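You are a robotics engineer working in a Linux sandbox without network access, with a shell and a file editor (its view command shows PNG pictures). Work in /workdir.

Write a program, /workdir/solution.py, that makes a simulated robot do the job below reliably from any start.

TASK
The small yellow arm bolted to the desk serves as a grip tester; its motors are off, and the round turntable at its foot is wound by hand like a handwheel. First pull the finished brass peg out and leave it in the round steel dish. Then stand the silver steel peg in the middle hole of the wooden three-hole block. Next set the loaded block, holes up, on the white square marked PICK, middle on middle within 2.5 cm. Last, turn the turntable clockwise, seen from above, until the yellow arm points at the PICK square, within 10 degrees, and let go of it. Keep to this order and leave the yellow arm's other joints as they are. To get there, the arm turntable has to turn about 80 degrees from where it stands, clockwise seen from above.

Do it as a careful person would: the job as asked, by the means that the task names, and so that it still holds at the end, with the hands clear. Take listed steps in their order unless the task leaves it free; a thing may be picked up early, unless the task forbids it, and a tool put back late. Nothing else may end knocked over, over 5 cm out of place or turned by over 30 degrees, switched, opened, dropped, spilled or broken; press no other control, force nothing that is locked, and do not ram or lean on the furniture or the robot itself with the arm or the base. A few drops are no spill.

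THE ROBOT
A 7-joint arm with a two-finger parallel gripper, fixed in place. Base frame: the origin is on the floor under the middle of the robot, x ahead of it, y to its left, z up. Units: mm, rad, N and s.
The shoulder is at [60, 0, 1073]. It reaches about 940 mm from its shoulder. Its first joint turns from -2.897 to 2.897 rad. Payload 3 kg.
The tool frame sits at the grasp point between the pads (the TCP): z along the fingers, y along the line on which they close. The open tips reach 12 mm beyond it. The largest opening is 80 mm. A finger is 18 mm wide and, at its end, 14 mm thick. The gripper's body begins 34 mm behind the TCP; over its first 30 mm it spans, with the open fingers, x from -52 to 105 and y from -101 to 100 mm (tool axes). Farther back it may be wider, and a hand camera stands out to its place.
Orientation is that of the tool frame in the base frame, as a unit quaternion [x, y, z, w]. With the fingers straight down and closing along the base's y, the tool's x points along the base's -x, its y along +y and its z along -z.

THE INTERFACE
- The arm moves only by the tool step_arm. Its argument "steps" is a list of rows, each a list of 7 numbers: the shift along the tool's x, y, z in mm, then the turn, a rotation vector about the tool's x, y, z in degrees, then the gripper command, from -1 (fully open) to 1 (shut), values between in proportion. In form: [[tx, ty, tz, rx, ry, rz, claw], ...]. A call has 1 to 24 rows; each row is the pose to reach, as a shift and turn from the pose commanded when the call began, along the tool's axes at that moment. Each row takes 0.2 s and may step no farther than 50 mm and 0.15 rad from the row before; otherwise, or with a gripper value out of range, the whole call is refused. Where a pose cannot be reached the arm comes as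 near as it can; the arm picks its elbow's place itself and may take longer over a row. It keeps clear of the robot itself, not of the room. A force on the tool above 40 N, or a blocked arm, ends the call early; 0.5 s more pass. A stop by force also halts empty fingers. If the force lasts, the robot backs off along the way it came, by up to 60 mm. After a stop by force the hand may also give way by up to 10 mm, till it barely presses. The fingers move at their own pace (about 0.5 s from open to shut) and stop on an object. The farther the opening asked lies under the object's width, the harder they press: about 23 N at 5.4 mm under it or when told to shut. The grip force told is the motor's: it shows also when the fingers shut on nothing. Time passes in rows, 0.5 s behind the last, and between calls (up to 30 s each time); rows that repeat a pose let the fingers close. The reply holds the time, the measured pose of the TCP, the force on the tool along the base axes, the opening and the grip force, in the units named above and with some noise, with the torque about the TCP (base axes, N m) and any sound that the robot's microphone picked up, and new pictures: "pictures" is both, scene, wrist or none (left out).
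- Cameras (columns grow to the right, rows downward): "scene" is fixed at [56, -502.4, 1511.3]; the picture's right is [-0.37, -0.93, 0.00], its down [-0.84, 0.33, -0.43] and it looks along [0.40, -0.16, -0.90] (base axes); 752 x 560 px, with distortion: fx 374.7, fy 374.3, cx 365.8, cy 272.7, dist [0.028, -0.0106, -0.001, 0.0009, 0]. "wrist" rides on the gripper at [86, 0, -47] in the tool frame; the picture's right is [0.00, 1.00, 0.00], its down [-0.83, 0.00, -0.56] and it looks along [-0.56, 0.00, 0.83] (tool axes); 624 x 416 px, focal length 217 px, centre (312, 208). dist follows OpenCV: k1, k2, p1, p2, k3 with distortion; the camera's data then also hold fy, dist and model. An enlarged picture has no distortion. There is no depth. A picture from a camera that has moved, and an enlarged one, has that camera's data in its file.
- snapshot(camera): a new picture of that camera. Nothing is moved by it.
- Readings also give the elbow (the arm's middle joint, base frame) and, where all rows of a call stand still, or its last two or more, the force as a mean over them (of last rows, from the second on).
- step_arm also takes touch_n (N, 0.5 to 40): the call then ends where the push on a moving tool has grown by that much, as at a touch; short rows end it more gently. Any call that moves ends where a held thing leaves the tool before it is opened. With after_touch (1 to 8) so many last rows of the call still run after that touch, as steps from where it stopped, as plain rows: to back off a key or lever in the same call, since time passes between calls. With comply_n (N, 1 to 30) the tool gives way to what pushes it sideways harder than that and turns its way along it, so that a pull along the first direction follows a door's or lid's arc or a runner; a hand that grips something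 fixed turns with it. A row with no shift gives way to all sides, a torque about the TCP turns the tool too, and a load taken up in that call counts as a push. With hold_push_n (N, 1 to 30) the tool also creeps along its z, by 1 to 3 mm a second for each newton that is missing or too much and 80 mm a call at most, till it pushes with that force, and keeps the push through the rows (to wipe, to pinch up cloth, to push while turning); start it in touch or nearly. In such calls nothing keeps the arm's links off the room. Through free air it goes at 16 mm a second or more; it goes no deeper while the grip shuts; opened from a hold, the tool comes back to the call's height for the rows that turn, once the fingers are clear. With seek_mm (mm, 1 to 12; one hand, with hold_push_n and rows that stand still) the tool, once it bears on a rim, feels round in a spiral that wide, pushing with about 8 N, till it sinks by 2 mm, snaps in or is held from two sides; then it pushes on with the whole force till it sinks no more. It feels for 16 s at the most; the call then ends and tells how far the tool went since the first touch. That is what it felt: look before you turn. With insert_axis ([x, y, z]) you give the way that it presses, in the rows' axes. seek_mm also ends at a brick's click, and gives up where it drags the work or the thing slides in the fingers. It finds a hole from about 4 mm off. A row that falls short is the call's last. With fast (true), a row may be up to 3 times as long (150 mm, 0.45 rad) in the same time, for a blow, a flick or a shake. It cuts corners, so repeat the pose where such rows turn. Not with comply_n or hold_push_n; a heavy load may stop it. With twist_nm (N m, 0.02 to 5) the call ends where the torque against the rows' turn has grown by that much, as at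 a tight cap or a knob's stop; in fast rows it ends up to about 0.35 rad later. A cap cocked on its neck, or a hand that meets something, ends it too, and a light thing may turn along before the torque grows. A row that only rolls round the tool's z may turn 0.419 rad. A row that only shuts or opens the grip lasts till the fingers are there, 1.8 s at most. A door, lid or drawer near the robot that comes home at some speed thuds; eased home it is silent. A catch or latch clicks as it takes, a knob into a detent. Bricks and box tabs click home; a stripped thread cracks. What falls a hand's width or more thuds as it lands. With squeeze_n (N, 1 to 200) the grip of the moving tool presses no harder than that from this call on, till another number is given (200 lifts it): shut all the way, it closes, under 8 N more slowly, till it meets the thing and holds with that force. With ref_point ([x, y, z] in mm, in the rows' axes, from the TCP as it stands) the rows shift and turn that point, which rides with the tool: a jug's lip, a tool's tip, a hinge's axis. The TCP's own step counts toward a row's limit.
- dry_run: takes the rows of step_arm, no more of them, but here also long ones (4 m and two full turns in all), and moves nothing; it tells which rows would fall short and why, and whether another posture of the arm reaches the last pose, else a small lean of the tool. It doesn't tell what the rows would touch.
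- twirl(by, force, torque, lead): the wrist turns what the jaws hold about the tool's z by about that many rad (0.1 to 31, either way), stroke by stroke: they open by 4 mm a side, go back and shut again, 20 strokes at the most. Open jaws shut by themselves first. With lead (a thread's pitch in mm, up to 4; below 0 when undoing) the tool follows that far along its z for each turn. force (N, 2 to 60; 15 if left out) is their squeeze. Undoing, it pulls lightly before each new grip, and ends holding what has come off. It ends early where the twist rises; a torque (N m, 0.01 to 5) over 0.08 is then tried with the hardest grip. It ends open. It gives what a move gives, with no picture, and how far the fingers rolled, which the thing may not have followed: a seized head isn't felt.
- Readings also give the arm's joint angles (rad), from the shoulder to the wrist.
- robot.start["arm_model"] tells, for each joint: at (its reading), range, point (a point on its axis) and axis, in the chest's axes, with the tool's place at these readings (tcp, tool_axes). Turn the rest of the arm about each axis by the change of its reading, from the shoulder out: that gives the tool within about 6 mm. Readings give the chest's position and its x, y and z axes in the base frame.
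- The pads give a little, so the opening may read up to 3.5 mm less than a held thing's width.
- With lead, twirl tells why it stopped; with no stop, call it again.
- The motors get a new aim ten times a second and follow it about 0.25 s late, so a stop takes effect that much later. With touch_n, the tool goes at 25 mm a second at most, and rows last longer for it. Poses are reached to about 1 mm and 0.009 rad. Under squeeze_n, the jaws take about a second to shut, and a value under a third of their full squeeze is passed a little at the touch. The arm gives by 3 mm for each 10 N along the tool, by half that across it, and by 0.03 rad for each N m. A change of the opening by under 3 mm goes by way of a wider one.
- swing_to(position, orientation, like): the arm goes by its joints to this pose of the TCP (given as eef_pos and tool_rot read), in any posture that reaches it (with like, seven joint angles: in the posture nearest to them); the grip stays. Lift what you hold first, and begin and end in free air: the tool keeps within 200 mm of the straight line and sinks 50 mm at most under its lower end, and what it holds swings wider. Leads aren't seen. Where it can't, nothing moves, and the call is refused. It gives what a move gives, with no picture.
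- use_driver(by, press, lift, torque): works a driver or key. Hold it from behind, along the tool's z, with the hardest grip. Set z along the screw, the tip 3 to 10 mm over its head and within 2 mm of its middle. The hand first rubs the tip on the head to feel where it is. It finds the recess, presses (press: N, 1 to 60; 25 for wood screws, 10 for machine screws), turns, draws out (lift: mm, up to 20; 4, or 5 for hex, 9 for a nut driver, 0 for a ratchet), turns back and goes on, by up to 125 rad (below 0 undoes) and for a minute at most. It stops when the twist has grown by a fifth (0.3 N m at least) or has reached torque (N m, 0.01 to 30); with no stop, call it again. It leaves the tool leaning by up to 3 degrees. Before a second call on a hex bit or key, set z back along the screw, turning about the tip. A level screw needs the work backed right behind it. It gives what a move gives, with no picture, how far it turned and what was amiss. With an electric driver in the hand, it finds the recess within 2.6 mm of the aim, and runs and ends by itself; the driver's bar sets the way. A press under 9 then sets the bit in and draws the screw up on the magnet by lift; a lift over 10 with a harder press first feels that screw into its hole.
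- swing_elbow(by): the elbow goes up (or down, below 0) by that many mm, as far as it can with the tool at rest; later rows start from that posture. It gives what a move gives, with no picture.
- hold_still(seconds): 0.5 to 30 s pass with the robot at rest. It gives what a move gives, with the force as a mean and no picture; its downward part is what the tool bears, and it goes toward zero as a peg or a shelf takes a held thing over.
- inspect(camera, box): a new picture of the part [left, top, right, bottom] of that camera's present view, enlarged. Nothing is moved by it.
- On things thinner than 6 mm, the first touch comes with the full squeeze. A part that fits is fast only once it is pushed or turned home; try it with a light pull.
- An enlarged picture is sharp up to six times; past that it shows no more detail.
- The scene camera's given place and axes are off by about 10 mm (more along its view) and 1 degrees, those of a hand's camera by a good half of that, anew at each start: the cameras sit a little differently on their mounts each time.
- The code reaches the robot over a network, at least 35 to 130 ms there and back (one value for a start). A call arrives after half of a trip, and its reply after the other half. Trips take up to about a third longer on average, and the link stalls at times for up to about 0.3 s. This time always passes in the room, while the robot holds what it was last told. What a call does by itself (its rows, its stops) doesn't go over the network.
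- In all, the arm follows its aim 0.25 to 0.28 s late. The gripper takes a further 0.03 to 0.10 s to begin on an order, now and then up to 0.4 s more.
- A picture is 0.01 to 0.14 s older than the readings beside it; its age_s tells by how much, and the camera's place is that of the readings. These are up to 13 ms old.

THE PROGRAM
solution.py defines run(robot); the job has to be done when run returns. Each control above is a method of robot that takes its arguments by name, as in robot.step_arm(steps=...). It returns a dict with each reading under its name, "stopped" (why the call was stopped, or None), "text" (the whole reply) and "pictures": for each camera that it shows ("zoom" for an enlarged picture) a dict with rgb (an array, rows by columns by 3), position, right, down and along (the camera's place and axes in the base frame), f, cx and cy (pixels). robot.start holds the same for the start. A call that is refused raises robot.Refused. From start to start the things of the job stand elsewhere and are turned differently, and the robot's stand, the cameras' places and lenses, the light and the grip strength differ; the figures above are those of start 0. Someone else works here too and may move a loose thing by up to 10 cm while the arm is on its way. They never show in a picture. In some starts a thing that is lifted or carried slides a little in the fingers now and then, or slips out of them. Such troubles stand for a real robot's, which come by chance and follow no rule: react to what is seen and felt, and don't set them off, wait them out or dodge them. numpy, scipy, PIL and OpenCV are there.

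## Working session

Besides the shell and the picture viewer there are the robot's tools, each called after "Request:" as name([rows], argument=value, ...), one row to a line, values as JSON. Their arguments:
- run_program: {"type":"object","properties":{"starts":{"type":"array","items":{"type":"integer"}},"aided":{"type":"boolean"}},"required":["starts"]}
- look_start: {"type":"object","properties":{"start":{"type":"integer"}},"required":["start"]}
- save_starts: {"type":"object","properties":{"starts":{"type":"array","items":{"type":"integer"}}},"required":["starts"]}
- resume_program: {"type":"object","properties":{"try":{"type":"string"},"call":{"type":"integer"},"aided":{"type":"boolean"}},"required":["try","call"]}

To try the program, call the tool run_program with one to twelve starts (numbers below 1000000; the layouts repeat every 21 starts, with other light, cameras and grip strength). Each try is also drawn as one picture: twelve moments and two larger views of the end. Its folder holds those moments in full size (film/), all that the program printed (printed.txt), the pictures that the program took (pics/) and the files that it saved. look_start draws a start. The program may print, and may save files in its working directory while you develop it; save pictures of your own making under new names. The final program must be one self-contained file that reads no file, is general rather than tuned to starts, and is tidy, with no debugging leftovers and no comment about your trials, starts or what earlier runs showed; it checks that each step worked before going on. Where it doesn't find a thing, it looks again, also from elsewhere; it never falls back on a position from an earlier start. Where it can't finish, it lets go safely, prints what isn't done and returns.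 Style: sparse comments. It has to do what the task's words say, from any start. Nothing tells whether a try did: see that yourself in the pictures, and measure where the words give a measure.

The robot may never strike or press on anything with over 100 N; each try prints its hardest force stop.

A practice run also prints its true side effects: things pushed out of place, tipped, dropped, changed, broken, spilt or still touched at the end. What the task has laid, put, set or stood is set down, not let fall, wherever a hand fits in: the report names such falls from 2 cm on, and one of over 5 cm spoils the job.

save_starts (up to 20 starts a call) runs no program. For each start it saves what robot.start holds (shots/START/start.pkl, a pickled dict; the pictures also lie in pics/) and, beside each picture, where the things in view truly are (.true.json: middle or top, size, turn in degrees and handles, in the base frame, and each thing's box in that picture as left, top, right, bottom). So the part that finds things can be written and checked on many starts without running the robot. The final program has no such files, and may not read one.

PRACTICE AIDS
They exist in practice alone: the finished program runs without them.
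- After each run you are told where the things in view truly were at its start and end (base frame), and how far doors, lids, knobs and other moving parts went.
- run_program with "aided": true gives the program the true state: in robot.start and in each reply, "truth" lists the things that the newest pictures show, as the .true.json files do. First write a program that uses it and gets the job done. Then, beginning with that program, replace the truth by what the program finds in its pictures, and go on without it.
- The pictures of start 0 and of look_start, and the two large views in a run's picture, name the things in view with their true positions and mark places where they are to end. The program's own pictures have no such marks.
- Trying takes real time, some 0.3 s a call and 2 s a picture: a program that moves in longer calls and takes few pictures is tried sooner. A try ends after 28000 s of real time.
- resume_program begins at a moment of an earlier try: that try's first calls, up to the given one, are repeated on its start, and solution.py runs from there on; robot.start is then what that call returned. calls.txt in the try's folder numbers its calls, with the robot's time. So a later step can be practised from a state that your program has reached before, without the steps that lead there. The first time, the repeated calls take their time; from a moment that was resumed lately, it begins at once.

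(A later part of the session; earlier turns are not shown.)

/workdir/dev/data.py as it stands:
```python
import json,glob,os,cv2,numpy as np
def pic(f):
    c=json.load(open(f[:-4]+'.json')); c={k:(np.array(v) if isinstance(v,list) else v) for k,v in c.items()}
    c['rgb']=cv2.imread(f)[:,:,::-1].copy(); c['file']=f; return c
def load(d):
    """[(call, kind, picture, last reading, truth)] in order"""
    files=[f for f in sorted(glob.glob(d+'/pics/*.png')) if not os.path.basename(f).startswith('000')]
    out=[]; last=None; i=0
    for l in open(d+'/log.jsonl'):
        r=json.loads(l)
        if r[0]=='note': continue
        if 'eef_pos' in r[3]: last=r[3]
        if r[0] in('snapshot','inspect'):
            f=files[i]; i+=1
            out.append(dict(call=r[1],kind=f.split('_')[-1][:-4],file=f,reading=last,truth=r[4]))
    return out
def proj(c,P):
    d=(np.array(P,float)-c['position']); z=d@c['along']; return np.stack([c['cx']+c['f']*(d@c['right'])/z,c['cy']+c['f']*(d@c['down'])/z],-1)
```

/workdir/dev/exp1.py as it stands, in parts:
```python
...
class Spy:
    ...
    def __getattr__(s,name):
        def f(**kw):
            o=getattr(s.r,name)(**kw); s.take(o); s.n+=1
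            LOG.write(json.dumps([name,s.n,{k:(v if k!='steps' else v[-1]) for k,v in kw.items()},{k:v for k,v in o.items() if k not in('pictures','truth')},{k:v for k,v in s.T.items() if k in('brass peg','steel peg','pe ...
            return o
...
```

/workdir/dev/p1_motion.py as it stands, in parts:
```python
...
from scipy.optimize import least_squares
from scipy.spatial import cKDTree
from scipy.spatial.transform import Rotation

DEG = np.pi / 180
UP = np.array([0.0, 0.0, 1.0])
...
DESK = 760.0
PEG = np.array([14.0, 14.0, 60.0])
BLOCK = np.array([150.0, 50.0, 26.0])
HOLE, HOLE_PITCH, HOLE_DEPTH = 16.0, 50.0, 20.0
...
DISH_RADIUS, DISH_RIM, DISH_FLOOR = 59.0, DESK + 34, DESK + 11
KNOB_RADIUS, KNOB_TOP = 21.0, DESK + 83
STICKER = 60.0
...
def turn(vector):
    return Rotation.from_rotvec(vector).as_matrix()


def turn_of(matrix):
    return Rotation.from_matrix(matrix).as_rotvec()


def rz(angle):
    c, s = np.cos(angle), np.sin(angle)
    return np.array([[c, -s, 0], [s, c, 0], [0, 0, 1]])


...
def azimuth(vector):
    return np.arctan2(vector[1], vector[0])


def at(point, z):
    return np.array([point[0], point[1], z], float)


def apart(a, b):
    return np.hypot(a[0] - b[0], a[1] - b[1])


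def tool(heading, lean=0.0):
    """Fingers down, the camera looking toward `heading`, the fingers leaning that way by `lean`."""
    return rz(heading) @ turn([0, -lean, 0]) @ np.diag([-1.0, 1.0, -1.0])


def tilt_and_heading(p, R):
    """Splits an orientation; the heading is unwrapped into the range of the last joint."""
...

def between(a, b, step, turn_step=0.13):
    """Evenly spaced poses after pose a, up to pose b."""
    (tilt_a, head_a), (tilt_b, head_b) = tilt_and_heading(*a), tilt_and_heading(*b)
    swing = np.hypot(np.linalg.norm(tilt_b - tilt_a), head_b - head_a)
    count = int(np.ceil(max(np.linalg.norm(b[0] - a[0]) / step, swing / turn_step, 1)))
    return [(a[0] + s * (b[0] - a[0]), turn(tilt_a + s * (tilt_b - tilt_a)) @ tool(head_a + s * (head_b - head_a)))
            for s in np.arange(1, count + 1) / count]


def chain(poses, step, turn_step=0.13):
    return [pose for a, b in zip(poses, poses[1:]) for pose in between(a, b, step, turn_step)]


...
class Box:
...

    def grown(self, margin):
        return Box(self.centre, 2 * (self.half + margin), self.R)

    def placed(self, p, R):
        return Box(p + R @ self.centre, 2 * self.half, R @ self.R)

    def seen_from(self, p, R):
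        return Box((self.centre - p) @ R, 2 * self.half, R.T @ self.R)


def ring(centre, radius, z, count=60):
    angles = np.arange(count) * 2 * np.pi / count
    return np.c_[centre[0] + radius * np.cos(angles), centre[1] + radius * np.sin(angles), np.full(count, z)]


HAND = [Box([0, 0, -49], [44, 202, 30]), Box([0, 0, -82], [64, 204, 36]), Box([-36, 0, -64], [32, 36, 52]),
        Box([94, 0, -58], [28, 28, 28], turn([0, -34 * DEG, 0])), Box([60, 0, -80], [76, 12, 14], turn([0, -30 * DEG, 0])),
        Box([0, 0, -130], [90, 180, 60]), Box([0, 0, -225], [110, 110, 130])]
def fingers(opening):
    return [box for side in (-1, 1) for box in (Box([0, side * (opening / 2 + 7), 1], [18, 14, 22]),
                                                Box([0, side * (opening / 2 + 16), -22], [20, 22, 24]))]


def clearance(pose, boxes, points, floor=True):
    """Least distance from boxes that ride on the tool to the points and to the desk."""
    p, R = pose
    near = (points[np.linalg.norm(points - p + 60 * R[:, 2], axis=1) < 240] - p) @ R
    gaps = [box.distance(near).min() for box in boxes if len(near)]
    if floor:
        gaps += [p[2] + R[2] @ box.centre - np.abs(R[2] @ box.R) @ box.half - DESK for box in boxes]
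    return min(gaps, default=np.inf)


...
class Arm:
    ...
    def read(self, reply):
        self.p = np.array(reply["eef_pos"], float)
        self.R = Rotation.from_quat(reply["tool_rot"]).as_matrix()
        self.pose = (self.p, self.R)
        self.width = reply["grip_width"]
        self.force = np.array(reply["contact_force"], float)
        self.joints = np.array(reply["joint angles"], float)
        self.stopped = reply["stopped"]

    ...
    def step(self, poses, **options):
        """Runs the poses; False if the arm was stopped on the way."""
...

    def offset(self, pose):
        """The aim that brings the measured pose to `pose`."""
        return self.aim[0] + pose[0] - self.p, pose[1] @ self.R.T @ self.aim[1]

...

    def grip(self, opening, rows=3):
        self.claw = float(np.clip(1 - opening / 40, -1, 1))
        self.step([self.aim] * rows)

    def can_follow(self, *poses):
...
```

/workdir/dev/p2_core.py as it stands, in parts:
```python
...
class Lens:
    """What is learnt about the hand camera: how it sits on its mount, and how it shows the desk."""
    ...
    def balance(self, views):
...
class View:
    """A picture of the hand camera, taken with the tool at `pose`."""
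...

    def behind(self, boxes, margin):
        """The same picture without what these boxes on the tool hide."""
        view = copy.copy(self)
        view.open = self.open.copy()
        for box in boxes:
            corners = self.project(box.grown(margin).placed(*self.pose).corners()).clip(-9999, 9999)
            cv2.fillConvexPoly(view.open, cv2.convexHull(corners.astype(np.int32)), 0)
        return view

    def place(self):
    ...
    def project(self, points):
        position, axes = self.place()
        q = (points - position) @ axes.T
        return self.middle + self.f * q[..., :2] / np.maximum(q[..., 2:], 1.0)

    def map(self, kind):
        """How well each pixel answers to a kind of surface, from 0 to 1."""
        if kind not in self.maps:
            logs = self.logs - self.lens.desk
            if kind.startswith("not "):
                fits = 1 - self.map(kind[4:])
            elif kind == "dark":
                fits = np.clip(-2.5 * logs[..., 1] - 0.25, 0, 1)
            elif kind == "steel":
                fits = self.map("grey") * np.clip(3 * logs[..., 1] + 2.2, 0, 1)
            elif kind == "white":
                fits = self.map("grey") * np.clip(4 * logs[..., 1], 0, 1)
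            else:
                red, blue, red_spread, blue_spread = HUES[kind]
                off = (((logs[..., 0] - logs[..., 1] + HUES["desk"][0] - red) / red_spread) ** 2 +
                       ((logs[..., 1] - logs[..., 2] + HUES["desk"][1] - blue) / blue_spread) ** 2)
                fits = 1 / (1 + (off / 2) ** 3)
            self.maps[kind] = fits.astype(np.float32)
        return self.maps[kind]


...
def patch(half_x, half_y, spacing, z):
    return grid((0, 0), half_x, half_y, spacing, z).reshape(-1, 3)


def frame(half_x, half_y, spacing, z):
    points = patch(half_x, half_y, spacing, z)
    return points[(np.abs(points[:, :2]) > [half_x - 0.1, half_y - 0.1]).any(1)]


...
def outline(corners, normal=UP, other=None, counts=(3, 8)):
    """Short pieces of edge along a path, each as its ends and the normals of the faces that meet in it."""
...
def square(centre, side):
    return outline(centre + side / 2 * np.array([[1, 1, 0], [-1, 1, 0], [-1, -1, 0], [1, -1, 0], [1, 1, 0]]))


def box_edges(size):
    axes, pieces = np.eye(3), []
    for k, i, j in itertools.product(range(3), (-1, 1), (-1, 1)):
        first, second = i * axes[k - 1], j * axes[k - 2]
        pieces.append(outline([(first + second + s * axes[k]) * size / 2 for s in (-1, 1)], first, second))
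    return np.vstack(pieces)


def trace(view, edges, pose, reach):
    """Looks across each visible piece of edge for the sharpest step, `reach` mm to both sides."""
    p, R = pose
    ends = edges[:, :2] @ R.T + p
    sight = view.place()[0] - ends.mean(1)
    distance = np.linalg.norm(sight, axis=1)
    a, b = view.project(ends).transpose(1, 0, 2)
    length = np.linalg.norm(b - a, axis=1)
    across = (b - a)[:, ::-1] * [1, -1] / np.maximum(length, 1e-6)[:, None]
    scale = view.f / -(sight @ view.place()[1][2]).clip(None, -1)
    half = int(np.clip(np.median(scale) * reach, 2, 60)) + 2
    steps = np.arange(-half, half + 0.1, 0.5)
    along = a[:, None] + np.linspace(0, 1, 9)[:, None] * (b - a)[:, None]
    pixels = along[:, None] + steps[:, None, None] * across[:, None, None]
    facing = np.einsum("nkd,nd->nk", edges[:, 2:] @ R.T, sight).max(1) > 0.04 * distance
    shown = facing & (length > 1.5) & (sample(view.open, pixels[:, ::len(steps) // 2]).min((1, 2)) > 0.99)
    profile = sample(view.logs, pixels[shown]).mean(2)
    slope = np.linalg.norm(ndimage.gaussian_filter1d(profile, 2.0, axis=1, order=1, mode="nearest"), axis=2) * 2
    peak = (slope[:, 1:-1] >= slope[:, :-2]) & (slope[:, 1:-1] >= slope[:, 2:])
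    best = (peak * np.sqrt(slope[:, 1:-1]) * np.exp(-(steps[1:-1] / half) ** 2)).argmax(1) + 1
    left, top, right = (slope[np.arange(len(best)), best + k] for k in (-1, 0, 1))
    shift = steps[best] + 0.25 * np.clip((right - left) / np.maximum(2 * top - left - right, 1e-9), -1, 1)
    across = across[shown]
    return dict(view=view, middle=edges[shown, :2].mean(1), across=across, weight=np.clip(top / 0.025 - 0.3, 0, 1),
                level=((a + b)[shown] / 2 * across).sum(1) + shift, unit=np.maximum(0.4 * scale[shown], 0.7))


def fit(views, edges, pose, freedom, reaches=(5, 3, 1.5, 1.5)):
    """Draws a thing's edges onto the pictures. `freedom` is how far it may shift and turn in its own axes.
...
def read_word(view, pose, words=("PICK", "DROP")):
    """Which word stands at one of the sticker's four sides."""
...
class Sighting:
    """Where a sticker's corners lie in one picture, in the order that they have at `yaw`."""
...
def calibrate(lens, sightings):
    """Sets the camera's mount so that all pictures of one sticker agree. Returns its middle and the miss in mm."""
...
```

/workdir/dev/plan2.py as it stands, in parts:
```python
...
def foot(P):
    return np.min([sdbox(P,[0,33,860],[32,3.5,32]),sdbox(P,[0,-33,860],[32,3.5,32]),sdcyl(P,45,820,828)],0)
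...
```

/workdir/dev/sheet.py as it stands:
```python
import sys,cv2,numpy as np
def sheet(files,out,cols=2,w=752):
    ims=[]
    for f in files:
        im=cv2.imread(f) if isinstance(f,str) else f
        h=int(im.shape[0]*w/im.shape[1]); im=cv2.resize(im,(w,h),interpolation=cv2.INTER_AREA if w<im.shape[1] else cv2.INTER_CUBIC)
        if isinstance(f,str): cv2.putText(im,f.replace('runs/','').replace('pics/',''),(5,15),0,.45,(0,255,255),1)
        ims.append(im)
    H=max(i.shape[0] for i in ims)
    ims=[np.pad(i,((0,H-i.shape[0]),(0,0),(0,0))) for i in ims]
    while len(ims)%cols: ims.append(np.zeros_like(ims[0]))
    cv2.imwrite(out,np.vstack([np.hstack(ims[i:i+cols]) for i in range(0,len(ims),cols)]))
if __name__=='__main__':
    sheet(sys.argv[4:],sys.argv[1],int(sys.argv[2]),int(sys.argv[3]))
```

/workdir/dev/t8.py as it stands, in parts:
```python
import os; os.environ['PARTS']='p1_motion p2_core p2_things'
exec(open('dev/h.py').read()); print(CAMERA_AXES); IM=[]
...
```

View /tmp/a.png

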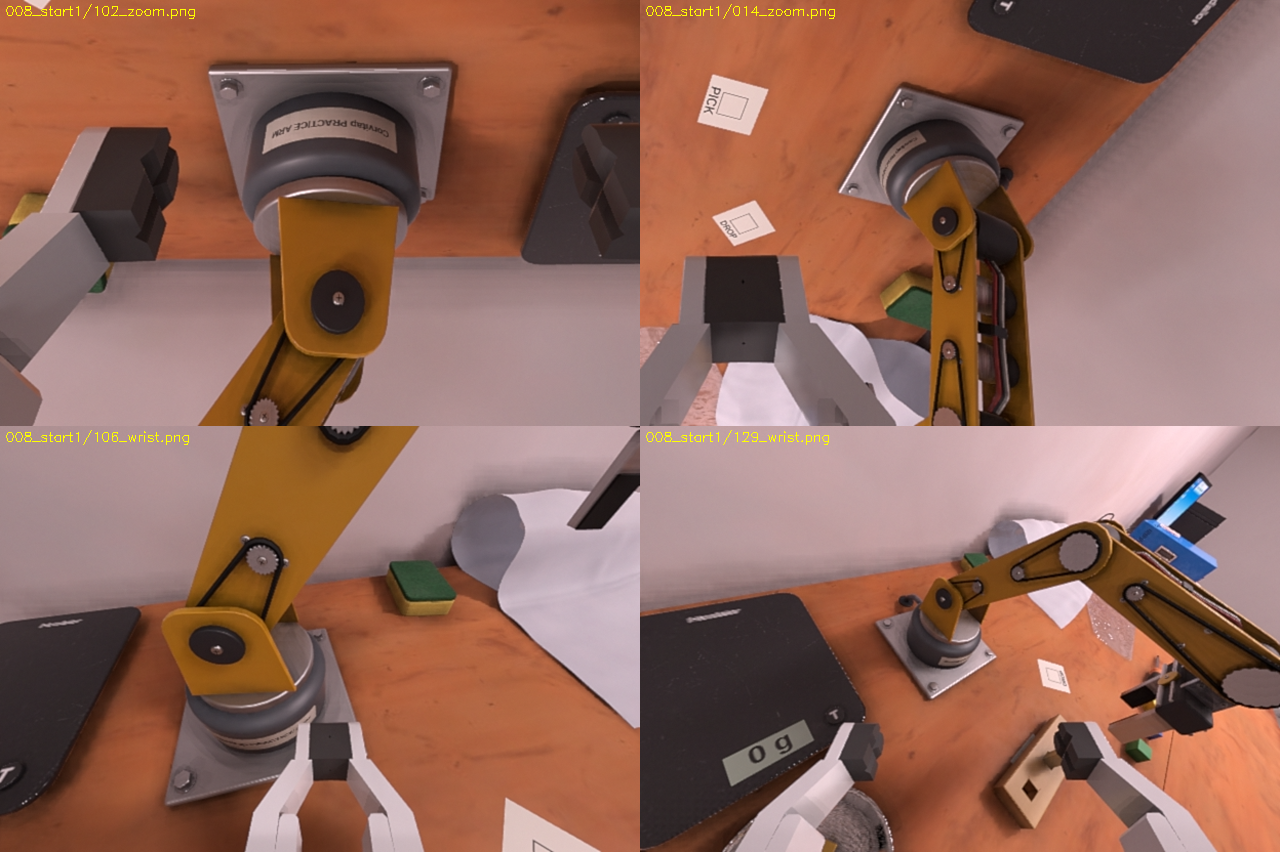

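```bash
cd /workdir/dev; mkdir -p old; cp p1_motion.py p2_core.py p2_things.py old/
python3 - <<'E'
import re
s=open('p1_motion.py').read()
s=s.replace("from scipy.spatial import cKDTree\n","")
a=s.index("def between("); b=s.index("def chain(")
s=s[:a]+'''def blend(a, b, shares):
    (tilt_a, head_a), (tilt_b, head_b) = tilt_and_heading(*a), tilt_and_heading(*b)
    return [(a[0] + s * (b[0] - a[0]), turn(tilt_a + s * (tilt_b - tilt_a)) @ tool(head_a + s * (head_b - head_a)))
            for s in shares]


def between(a, b, step, turn_step=0.13):
    """Evenly spaced poses after pose a, up to pose b."""
    turns = [R for _, R in blend(a, b, np.linspace(0, 1, 7))]
    swing = 6 * max(np.linalg.norm(turn_of(first.T @ second)) for first, second in zip(turns, turns[1:]))
    count = int(np.ceil(max(np.linalg.norm(b[0] - a[0]) / step, swing / turn_step, 1)))
    return blend(a, b, np.arange(1, count + 1) / count)


'''+s[b:]
s=s.replace('''    def grown(self, margin):''','''    def foot(self):
        return self.corners()[:, 2].min()

    def grown(self, margin):''')
s=s.replace('''    if floor:
        gaps += [p[2] + R[2] @ box.centre - np.abs(R[2] @ box.R) @ box.half - DESK for box in boxes]''','''    if floor:
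        gaps += [p[2] + R[2] @ box.centre - np.abs(R[2] @ box.R) @ box.half - DESK for box in boxes]''')
s=s.replace('''        self.joints = np.array(reply["joint angles"], float)
''','')
s=s.replace('''    def offset(self, pose):''','''    def rest(self):
        self.step([self.aim])

    def offset(self, pose):''')
s=s.replace('''    def grip(self, opening, rows=3):
        self.claw = float(np.clip(1 - opening / 40, -1, 1))
        self.step([self.aim] * rows)
''','''    def set_opening(self, opening):
        """Takes effect with the next move."""
        self.claw = float(np.clip(1 - opening / 40, -1, 1))

    def grip(self, opening):
        self.set_opening(opening)
        self.step([self.aim] * 4)
''')
open('p1_motion.py','w').write(s)

s=open('p2_core.py').read()
s=s.replace('''    def behind(self, boxes, margin):
        """The same picture without what these boxes on the tool hide."""
        view = copy.copy(self)
        view.open = self.open.copy()
        for box in boxes:
            corners = self.project(box.grown(margin).placed(*self.pose).corners()).clip(-9999, 9999)
            cv2.fillConvexPoly(view.open, cv2.convexHull(corners.astype(np.int32)), 0)
        return view
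''','''    def cover(self, boxes):
        """The pixels that these boxes fill."""
        mask = np.zeros(self.open.shape, np.uint8)
        position, axes = self.place()
        for corners in (box.corners() for box in boxes):
            if ((corners - position) @ axes[2]).min() > 5:
                pixels = 8 * self.project(corners).clip(-9999, 9999)
                cv2.fillConvexPoly(mask, cv2.convexHull(pixels.astype(np.int32)), 1, shift=3)
        return mask > 0

    def without(self, boxes, margin=0.0):
        """The same picture less what these boxes hide."""
        view = copy.copy(self)
        view.open = self.open * ~self.cover([box.grown(margin) for box in boxes])
        return view
''')
s=s.replace('''            elif kind == "dark":
                fits = np.clip(-2.5 * logs[..., 1] - 0.25, 0, 1)
''','')
open('p2_core.py','w').write(s)
E
cat > p2_things.py <<'E'


# ---------------------------------------------------------------- things

class Model:
    """What a thing looks like. `looks` is given about its middle with z up; `attitude` lays the thing that way."""

    def __init__(self, size, looks, edges, period, attitude=np.eye(3)):
        self.size, self.looks, self.edges, self.attitude = np.array(size, float), looks, edges, attitude
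        self.period, self.height = period, np.abs(attitude[2]) @ self.size
        reach = np.linalg.norm(looks[0][1][:, :2], axis=1).max()
        self.yaws = np.arange(0, period, min(4.0 / reach, 15 * DEG)) if period else np.zeros(1)

    def search(self, views, centre, floor, span, count=1, within=None):
        spacing = np.clip(self.size[:2].min() / 12, 2.5, 4)
        return [Thing(self, place, yaw, score) for score, place, yaw in
                search(views, self.looks, at(centre, floor + self.height / 2), span, spacing, self.yaws, count, within)]


class Thing(Box):
    def __init__(self, model, place, yaw, score=1.0):
        super().__init__(place, model.size, rz(yaw) @ model.attitude)
        self.model, self.yaw, self.score = model, yaw, score

    def likeness(self, views):
        return likeness(views, self.model.looks, self.centre[None], self.yaw)[0]

    def refined(self, view, freedom=(8, 8, 0, 0, 0, 0.2)):
        """From a rough place to an exact one in a close picture. The score tells how well the edges are borne out."""
        model, best = self.model, Thing(self.model, self.centre, self.yaw, 0.0)
        yaws = self.yaw + np.arange(-3, 4) * model.yaws[1] / 2 if len(model.yaws) > 1 else model.yaws
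        freedom = np.abs(np.reshape(freedom, (2, 3)) @ model.attitude).ravel()
        for _, place, yaw in search([view], model.looks, self.centre, 8, 1, yaws):
            for twist in (0, -0.2, 0.2) if model.size[0] == PEG[0] and model.height == PEG[2] else (0,):
                (p, R), support = fit([view], model.edges, (place, rz(yaw + twist) @ model.attitude), freedom, (2.5, 2, 1.2))
                if support > best.score + 0.02:
                    best = Thing(model, p, azimuth(R @ model.attitude[0]), support)
        return best


def disc(radius, z):
    return np.vstack([ring((0, 0), radius * k / 3, z, 6 * k) for k in (1, 2, 3)])


def circle(radius, z):
    points = ring((0, 0), radius, z, 48)
    return outline(np.vstack([points, points[:1]]), counts=(1, 1))


PEG_EDGES = box_edges(PEG - 0.4)


def peg_model(metal, lying):
    half, top = (PEG[2] / 2, PEG[0] / 2) if lying else (PEG[0] / 2, PEG[2] / 2)
    looks = [(metal, patch(half - 2, PEG[0] / 2 - 2, 5, top)), ("not " + metal, frame(half + 4, PEG[0] / 2 + 4, 6, top))]
    if lying:
        return Model(PEG, looks, PEG_EDGES, np.pi, turn([0, np.pi / 2, 0]))
    return Model(PEG, looks, PEG_EDGES[PEG_EDGES[:, :2, 2].min(1) > -15], np.pi / 2)


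HOLES = np.array([[k * HOLE_PITCH, 0, BLOCK[2] / 2] for k in (0, -1, 1)])
PLATE = np.array([150.0, 150.0, 8.0])
UPRIGHT, LYING = ({metal: peg_model(metal, lying) for metal in ("brass", "steel")} for lying in (False, True))
MODELS = {
    "sticker": Model([STICKER, STICKER, 0], [("white", np.vstack([frame(27.5, 27.5, 9, 0), patch(5, 5, 10, 0)])),
                                             ("not white", frame(32.5, 32.5, 9, 0))], square(np.zeros(3), STICKER), np.pi / 2),
    "block": Model(BLOCK, [("wood", np.vstack([frame(72, 22, 12, 13), patch(25, 10, 50, 13)])), ("not wood", frame(80, 30, 12, 13)),
                           ("not wood", np.vstack([hole + patch(3, 3, 6, 0) for hole in HOLES]))],
                   np.vstack([box_edges(BLOCK - 0.6)] + [square(hole, HOLE) for hole in HOLES]), np.pi),
    "dish": Model([2 * DISH_RADIUS, 2 * DISH_RADIUS, DISH_RIM - DESK],
                  [("steel", disc(54, 17)), ("not steel", ring((0, 0), 64, 17, 30))], circle(DISH_RADIUS, 17), 0),
    "stop button": Model([96, 96, KNOB_TOP - DESK], [("red", disc(16, 41.5)), ("not red", ring((0, 0), 27, 41.5, 12)),
                                                    ("not desk", ring((0, 0), 28, 13.5, 12))], None, 0),
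    "foot plate": Model(PLATE, [("yellow", patch(20, 20, 10, 90)), ("steel", frame(70, 70, 14, 4)), ("desk", frame(81, 81, 16, 4)),
                                ("not desk", disc(45, 4))], box_edges(PLATE), np.pi / 2),
}


def link(a, b, width, height):
    """A link of the yellow arm between two joints, given as (forward, up)."""
    a, b = np.array([a[0], 0, a[1]], float), np.array([b[0], 0, b[1]], float)
    return Box((a + b) / 2, [np.linalg.norm(b - a) + height * 0.7, width, height], turn([0, -azimuth((b - a)[::2]), 0]))


LINKS = [Box([0, 0, 862], [62, 72, 68]), link((0, 875), (86, 998), 62, 42), link((86, 998), (216, 998), 54, 36)]
CLAW = Box([218, 0, 945], [40, 75, 84])


def arm_heading(views, axis):
    """Where the yellow arm points, and the share of its outline that the pictures show in yellow."""
    evidence = [view.open * (view.map("yellow") - np.maximum(view.map("desk"), view.map("steel"))) for view in views]

    def agreement(heading):
        masks = [view.cover([box.placed(at(axis, 0), rz(heading)) for box in LINKS]) for view in views]
        total = sum(image[mask].sum() for image, mask in zip(evidence, masks))
        return total, total / max(sum(view.open[mask].sum() for view, mask in zip(views, masks)), 1.0)

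    heading = max(np.arange(0, 360, 4) * DEG, key=agreement)
    heading = max(heading + np.arange(-4, 4.1, 0.5) * DEG, key=agreement)
    return heading, agreement(heading)[1]


def in_hand(view, held, edges):
    """Where a held box sits on the tool by now, and how well the picture bears that out."""
    p, R = view.pose
    edges = np.concatenate([(edges[:, :2] @ held.R.T), edges[:, 2:] @ held.R.T], axis=1)
    down = R.T @ -UP * [1, 0, 1]
    best = (0.0, held)
    for slide, pivot in itertools.product((0, 6, 12, 18, 24), (0, -0.15, 0.15, -0.35, 0.35)):
        swung = turn([0, pivot, 0])
        start = (p + R @ swung @ (held.centre + slide * down), R @ swung)
        pose, support = fit([view], edges, start, (10, 0.5, 10, 0, 0.2, 0), (4, 2.5, 1.2))
        if support > best[0] + 0.03:
            best = (support, Box(pose[0], 2 * held.half, pose[1] @ held.R).seen_from(p, R))
    return best[::-1]
E
cat > h.py <<'E'
import sys,time; sys.path.insert(0,'dev')
from data import *
from sheet import sheet
import os
for part in os.environ.get('PARTS','p1_motion p2_core p2_things').split(): exec(open(f'dev/{part}.py').read())
np.set_printoptions(precision=2,suppress=True,linewidth=200)
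def pose_of(e): r=e['reading']; return np.array(r['eef_pos']),Rotation.from_quat(r['tool_rot']).as_matrix()
def mk(e,lens,m=3):
    v=View(pic(e['file']),lens,pose_of(e))
    return v if m is None else v.without([b.placed(*v.pose) for b in fingers(e['reading']['grip_width'])+HAND[:1]],m)
def tr(e,n):
    t=e['truth'][n]; return np.array(t.get('centre',t.get('top')),float),t.get('yaw',0)*DEG
def draw(view,edges,pose,im=None,col=(0,255,0)):
    if im is None: im=np.ascontiguousarray((np.exp(view.logs)-4).clip(0,255).astype(np.uint8)[...,::-1]); im[view.open<.5]//=2
    p,R=pose; ends=edges[:,:2]@R.T+p; s=view.place()[0]-ends.mean(1); f=np.einsum('nkd,nd->nk',edges[:,2:]@R.T,s).max(1)>0
    for a,b in view.project(ends[f]): cv2.line(im,tuple((a*16).clip(-9e4,9e4).astype(int)),tuple(((a*.4+b*.6)*16).clip(-9e4,9e4).astype(int)),col,1,cv2.LINE_AA,4)
    return im
def prep(d,verbose=False,n=4):
    L=load(d); lens=Lens(); W=[e for e in L if e['kind']=='wrist']
    views=[mk(e,lens,6) for e in W[:n+1]]; lens.balance(views); S=[]
    for e,v in zip(W[1:n+1],views[1:]):
        z=mk(L[L.index(e)+1],lens,6); K=tr(e,'pick sticker')[0]
        f=MODELS['sticker'].search([z],K,DESK,20)
        b=f[0].refined(z,(10,10,20,.1,.1,.2)); word=read_word(z,(b.centre,b.R))
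        S.append(Sighting(z,b,0.)); st,miss=calibrate(lens,S)
        if verbose: print('   ',round(f[0].score,2),b.centre-K,round(b.score,2),word,'->',st.centre-K,round(miss,2),lens.mount[:3],lens.mount[3:]/DEG)
    return L,lens,views
E
sed -i 's/self.model, self.yaw, self.score = model, yaw, score/self.model, self.yaw, self.score = model, yaw, score/' p2_things.py
python3 - <<'E'
s=open('/workdir/dev/p2_things.py').read()
s=s.replace('''                    best = Thing(model, p, azimuth(R @ model.attitude[0]), support)
''','''                    best = Thing(model, p, azimuth(R @ model.attitude[0]), support)
                    best.R = R
''')
open('/workdir/dev/p2_things.py','w').write(s)
E
cd /workdir; cat > dev/t11.py <<'E'
exec(open('dev/h.py').read())
ims=[]
for d in sorted(glob.glob('runs/008_*')):
    L,lens,views=prep(d,d.endswith('1'))
    t=time.time(); f=MODELS['sticker'].search(views[:1],views[0].pose[0],DESK,700,4); K=tr(L[-1],'pick sticker')[0]
    print(d,[(round(x.score,2),round(apart(x.centre,K))) for x in f],round(time.time()-t,1))
    for e in L:
        r=e['reading']
        if e['kind']=='zoom' and r['gripper_force']>10 and 10<r['grip_width']<16:
            v=mk(e,lens,None); n=min(('brass peg','steel peg'),key=lambda n:np.linalg.norm(v.pose[0]-tr(e,n)[0]))
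            h=Box([0,0,19],PEG) if n[0]=='s' else Box(turn([0,36*DEG,0])@[0,0,20],PEG,turn([0,36*DEG,0]))
            t=time.time(); b,s=in_hand(v,h,PEG_EDGES); T=(tr(e,n)[0]-v.pose[0])@v.pose[1]; w=b.placed(*v.pose)
            print('  ',n,'true',T,e['truth'][n]['tilt'],'fit',b.centre,round(np.degrees(np.arccos(abs(w.R[2,2]))),1),round(s,2),round(time.time()-t,1))
            if n[0]=='s' or d[-1] in '14': ims.append(draw(v,PEG_EDGES,(w.centre,w.R)))
sheet(ims[:16],'/tmp/a.png',4,400)
E
python3 dev/t11.py
```

```text
    1.0 [3.82 6.31 0.33] 1.0 PICK -> [3.87 5.31 0.  ] 0.0 [ 0.    0.11 -0.21] [0.07 0.03 0.02]
    1.0 [ 5.73 -2.96 -0.21] 1.0 PICK -> [-0.01  0.39  0.  ] 0.03 [-3.27 -3.59 -2.82] [ 0.04  0.17 -0.12]
    0.97 [-0.6   0.53  0.5 ] 1.0 PICK -> [-0.18  0.25  0.  ] 0.02 [-6.29 -4.14 -2.64] [ 0.1  -0.19  0.15]
    1.0 [-0.7   0.97 -0.86] 1.0 PICK -> [-0.27 -0.04  0.  ] 0.06 [-4.02 -4.05 -3.83] [ 0.08  0.14 -0.07]
runs/008_start1 [(np.float64(0.97), 4), (np.float64(0.44), 544), (np.float64(0.42), 26), (np.float64(0.42), 31)] 0.6
   brass peg true [ 9.97  0.29 17.1 ] 0 fit [ 9.89 -0.78 17.48] 4.7 1.0 2.0
   steel peg true [ 0.28 -0.48 19.4 ] 1 fit [ 0.91 -0.3  19.19] 2.4 1.0 2.2
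   steel peg true [ 0.32 -0.26 19.2 ] 0 fit [ 0.98 -0.54 18.97] 2.1 0.92 2.1
runs/008_start2 [(np.float64(0.95), 176), (np.float64(0.9), 3), (np.float64(0.47), 896), (np.float64(0.46), 451)] 0.6
   brass peg true [11.62 -0.45 17.52] 0 fit [12.6   1.   17.57] 3.6 1.0 1.8
   steel peg true [-0.14  0.02 20.2 ] 0 fit [ 1.14  1.57 20.18] 1.7 1.0 2.1
   steel peg true [-0.22 -0.14 20.  ] 1 fit [ 0.54  1.32 20.26] 0.8 0.91 2.0
runs/008_start4 [(np.float64(0.94), 176), (np.float64(0.8), 3), (np.float64(0.42), 521), (np.float64(0.42), 26)] 0.6
   brass peg true [ 6.36  0.07 19.29] 0 fit [ 5.8  -0.22 20.86] 5.7 1.0 1.9
   steel peg true [-0.02  0.16 19.2 ] 0 fit [ 1.28  0.31 18.71] 2.1 1.0 1.9
runs/008_start5 [(np.float64(0.8), 1), (np.float64(0.73), 176), (np.float64(0.5), 374), (np.float64(0.43), 27)] 0.5
   brass peg true [ 9.47  0.09 17.74] 0 fit [11.51  0.33 18.62] 9.7 1.0 1.6
   steel peg true [-0.17  0.24 19.  ] 0 fit [-1.42 -0.53 19.54] 3.7 1.0 2.0
   steel peg true [-0.1   0.14 19.7 ] 0 fit [ 0.67 -0.61 19.98] 1.7 1.0 2.1
runs/008_start7 [(np.float64(0.93), 2), (np.float64(0.8), 175), (np.float64(0.48), 518), (np.float64(0.43), 561)] 0.6
   brass peg true [13.08  0.07 15.21] 0 fit [13.18  0.22 14.94] 5.5 1.0 1.4
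   steel peg true [ 0.3  -0.24 19.3 ] 0 fit [ 2.8   0.04 18.41] 1.3 1.0 1.6
   steel peg true [ 0.8  -0.34 19.8 ] 0 fit [ 1.56 -0.05 19.09] 1.6 1.0 1.7
runs/008_start8 [(np.float64(0.87), 1), (np.float64(0.82), 175), (np.float64(0.46), 190), (np.float64(0.43), 27)] 0.5
   brass peg true [11.21 -0.31 17.21] 1 fit [12.75 -0.7  16.86] 2.2 1.0 1.9
   steel peg true [ 1.06 -0.1  19.2 ] 0 fit [ 1.98 -0.31 18.57] 1.7 1.0 2.0
   steel peg true [ 4.77  0.3  26.32] 6 fit [ 5.22 -0.12 25.8 ] 4.0 0.98 1.8
```

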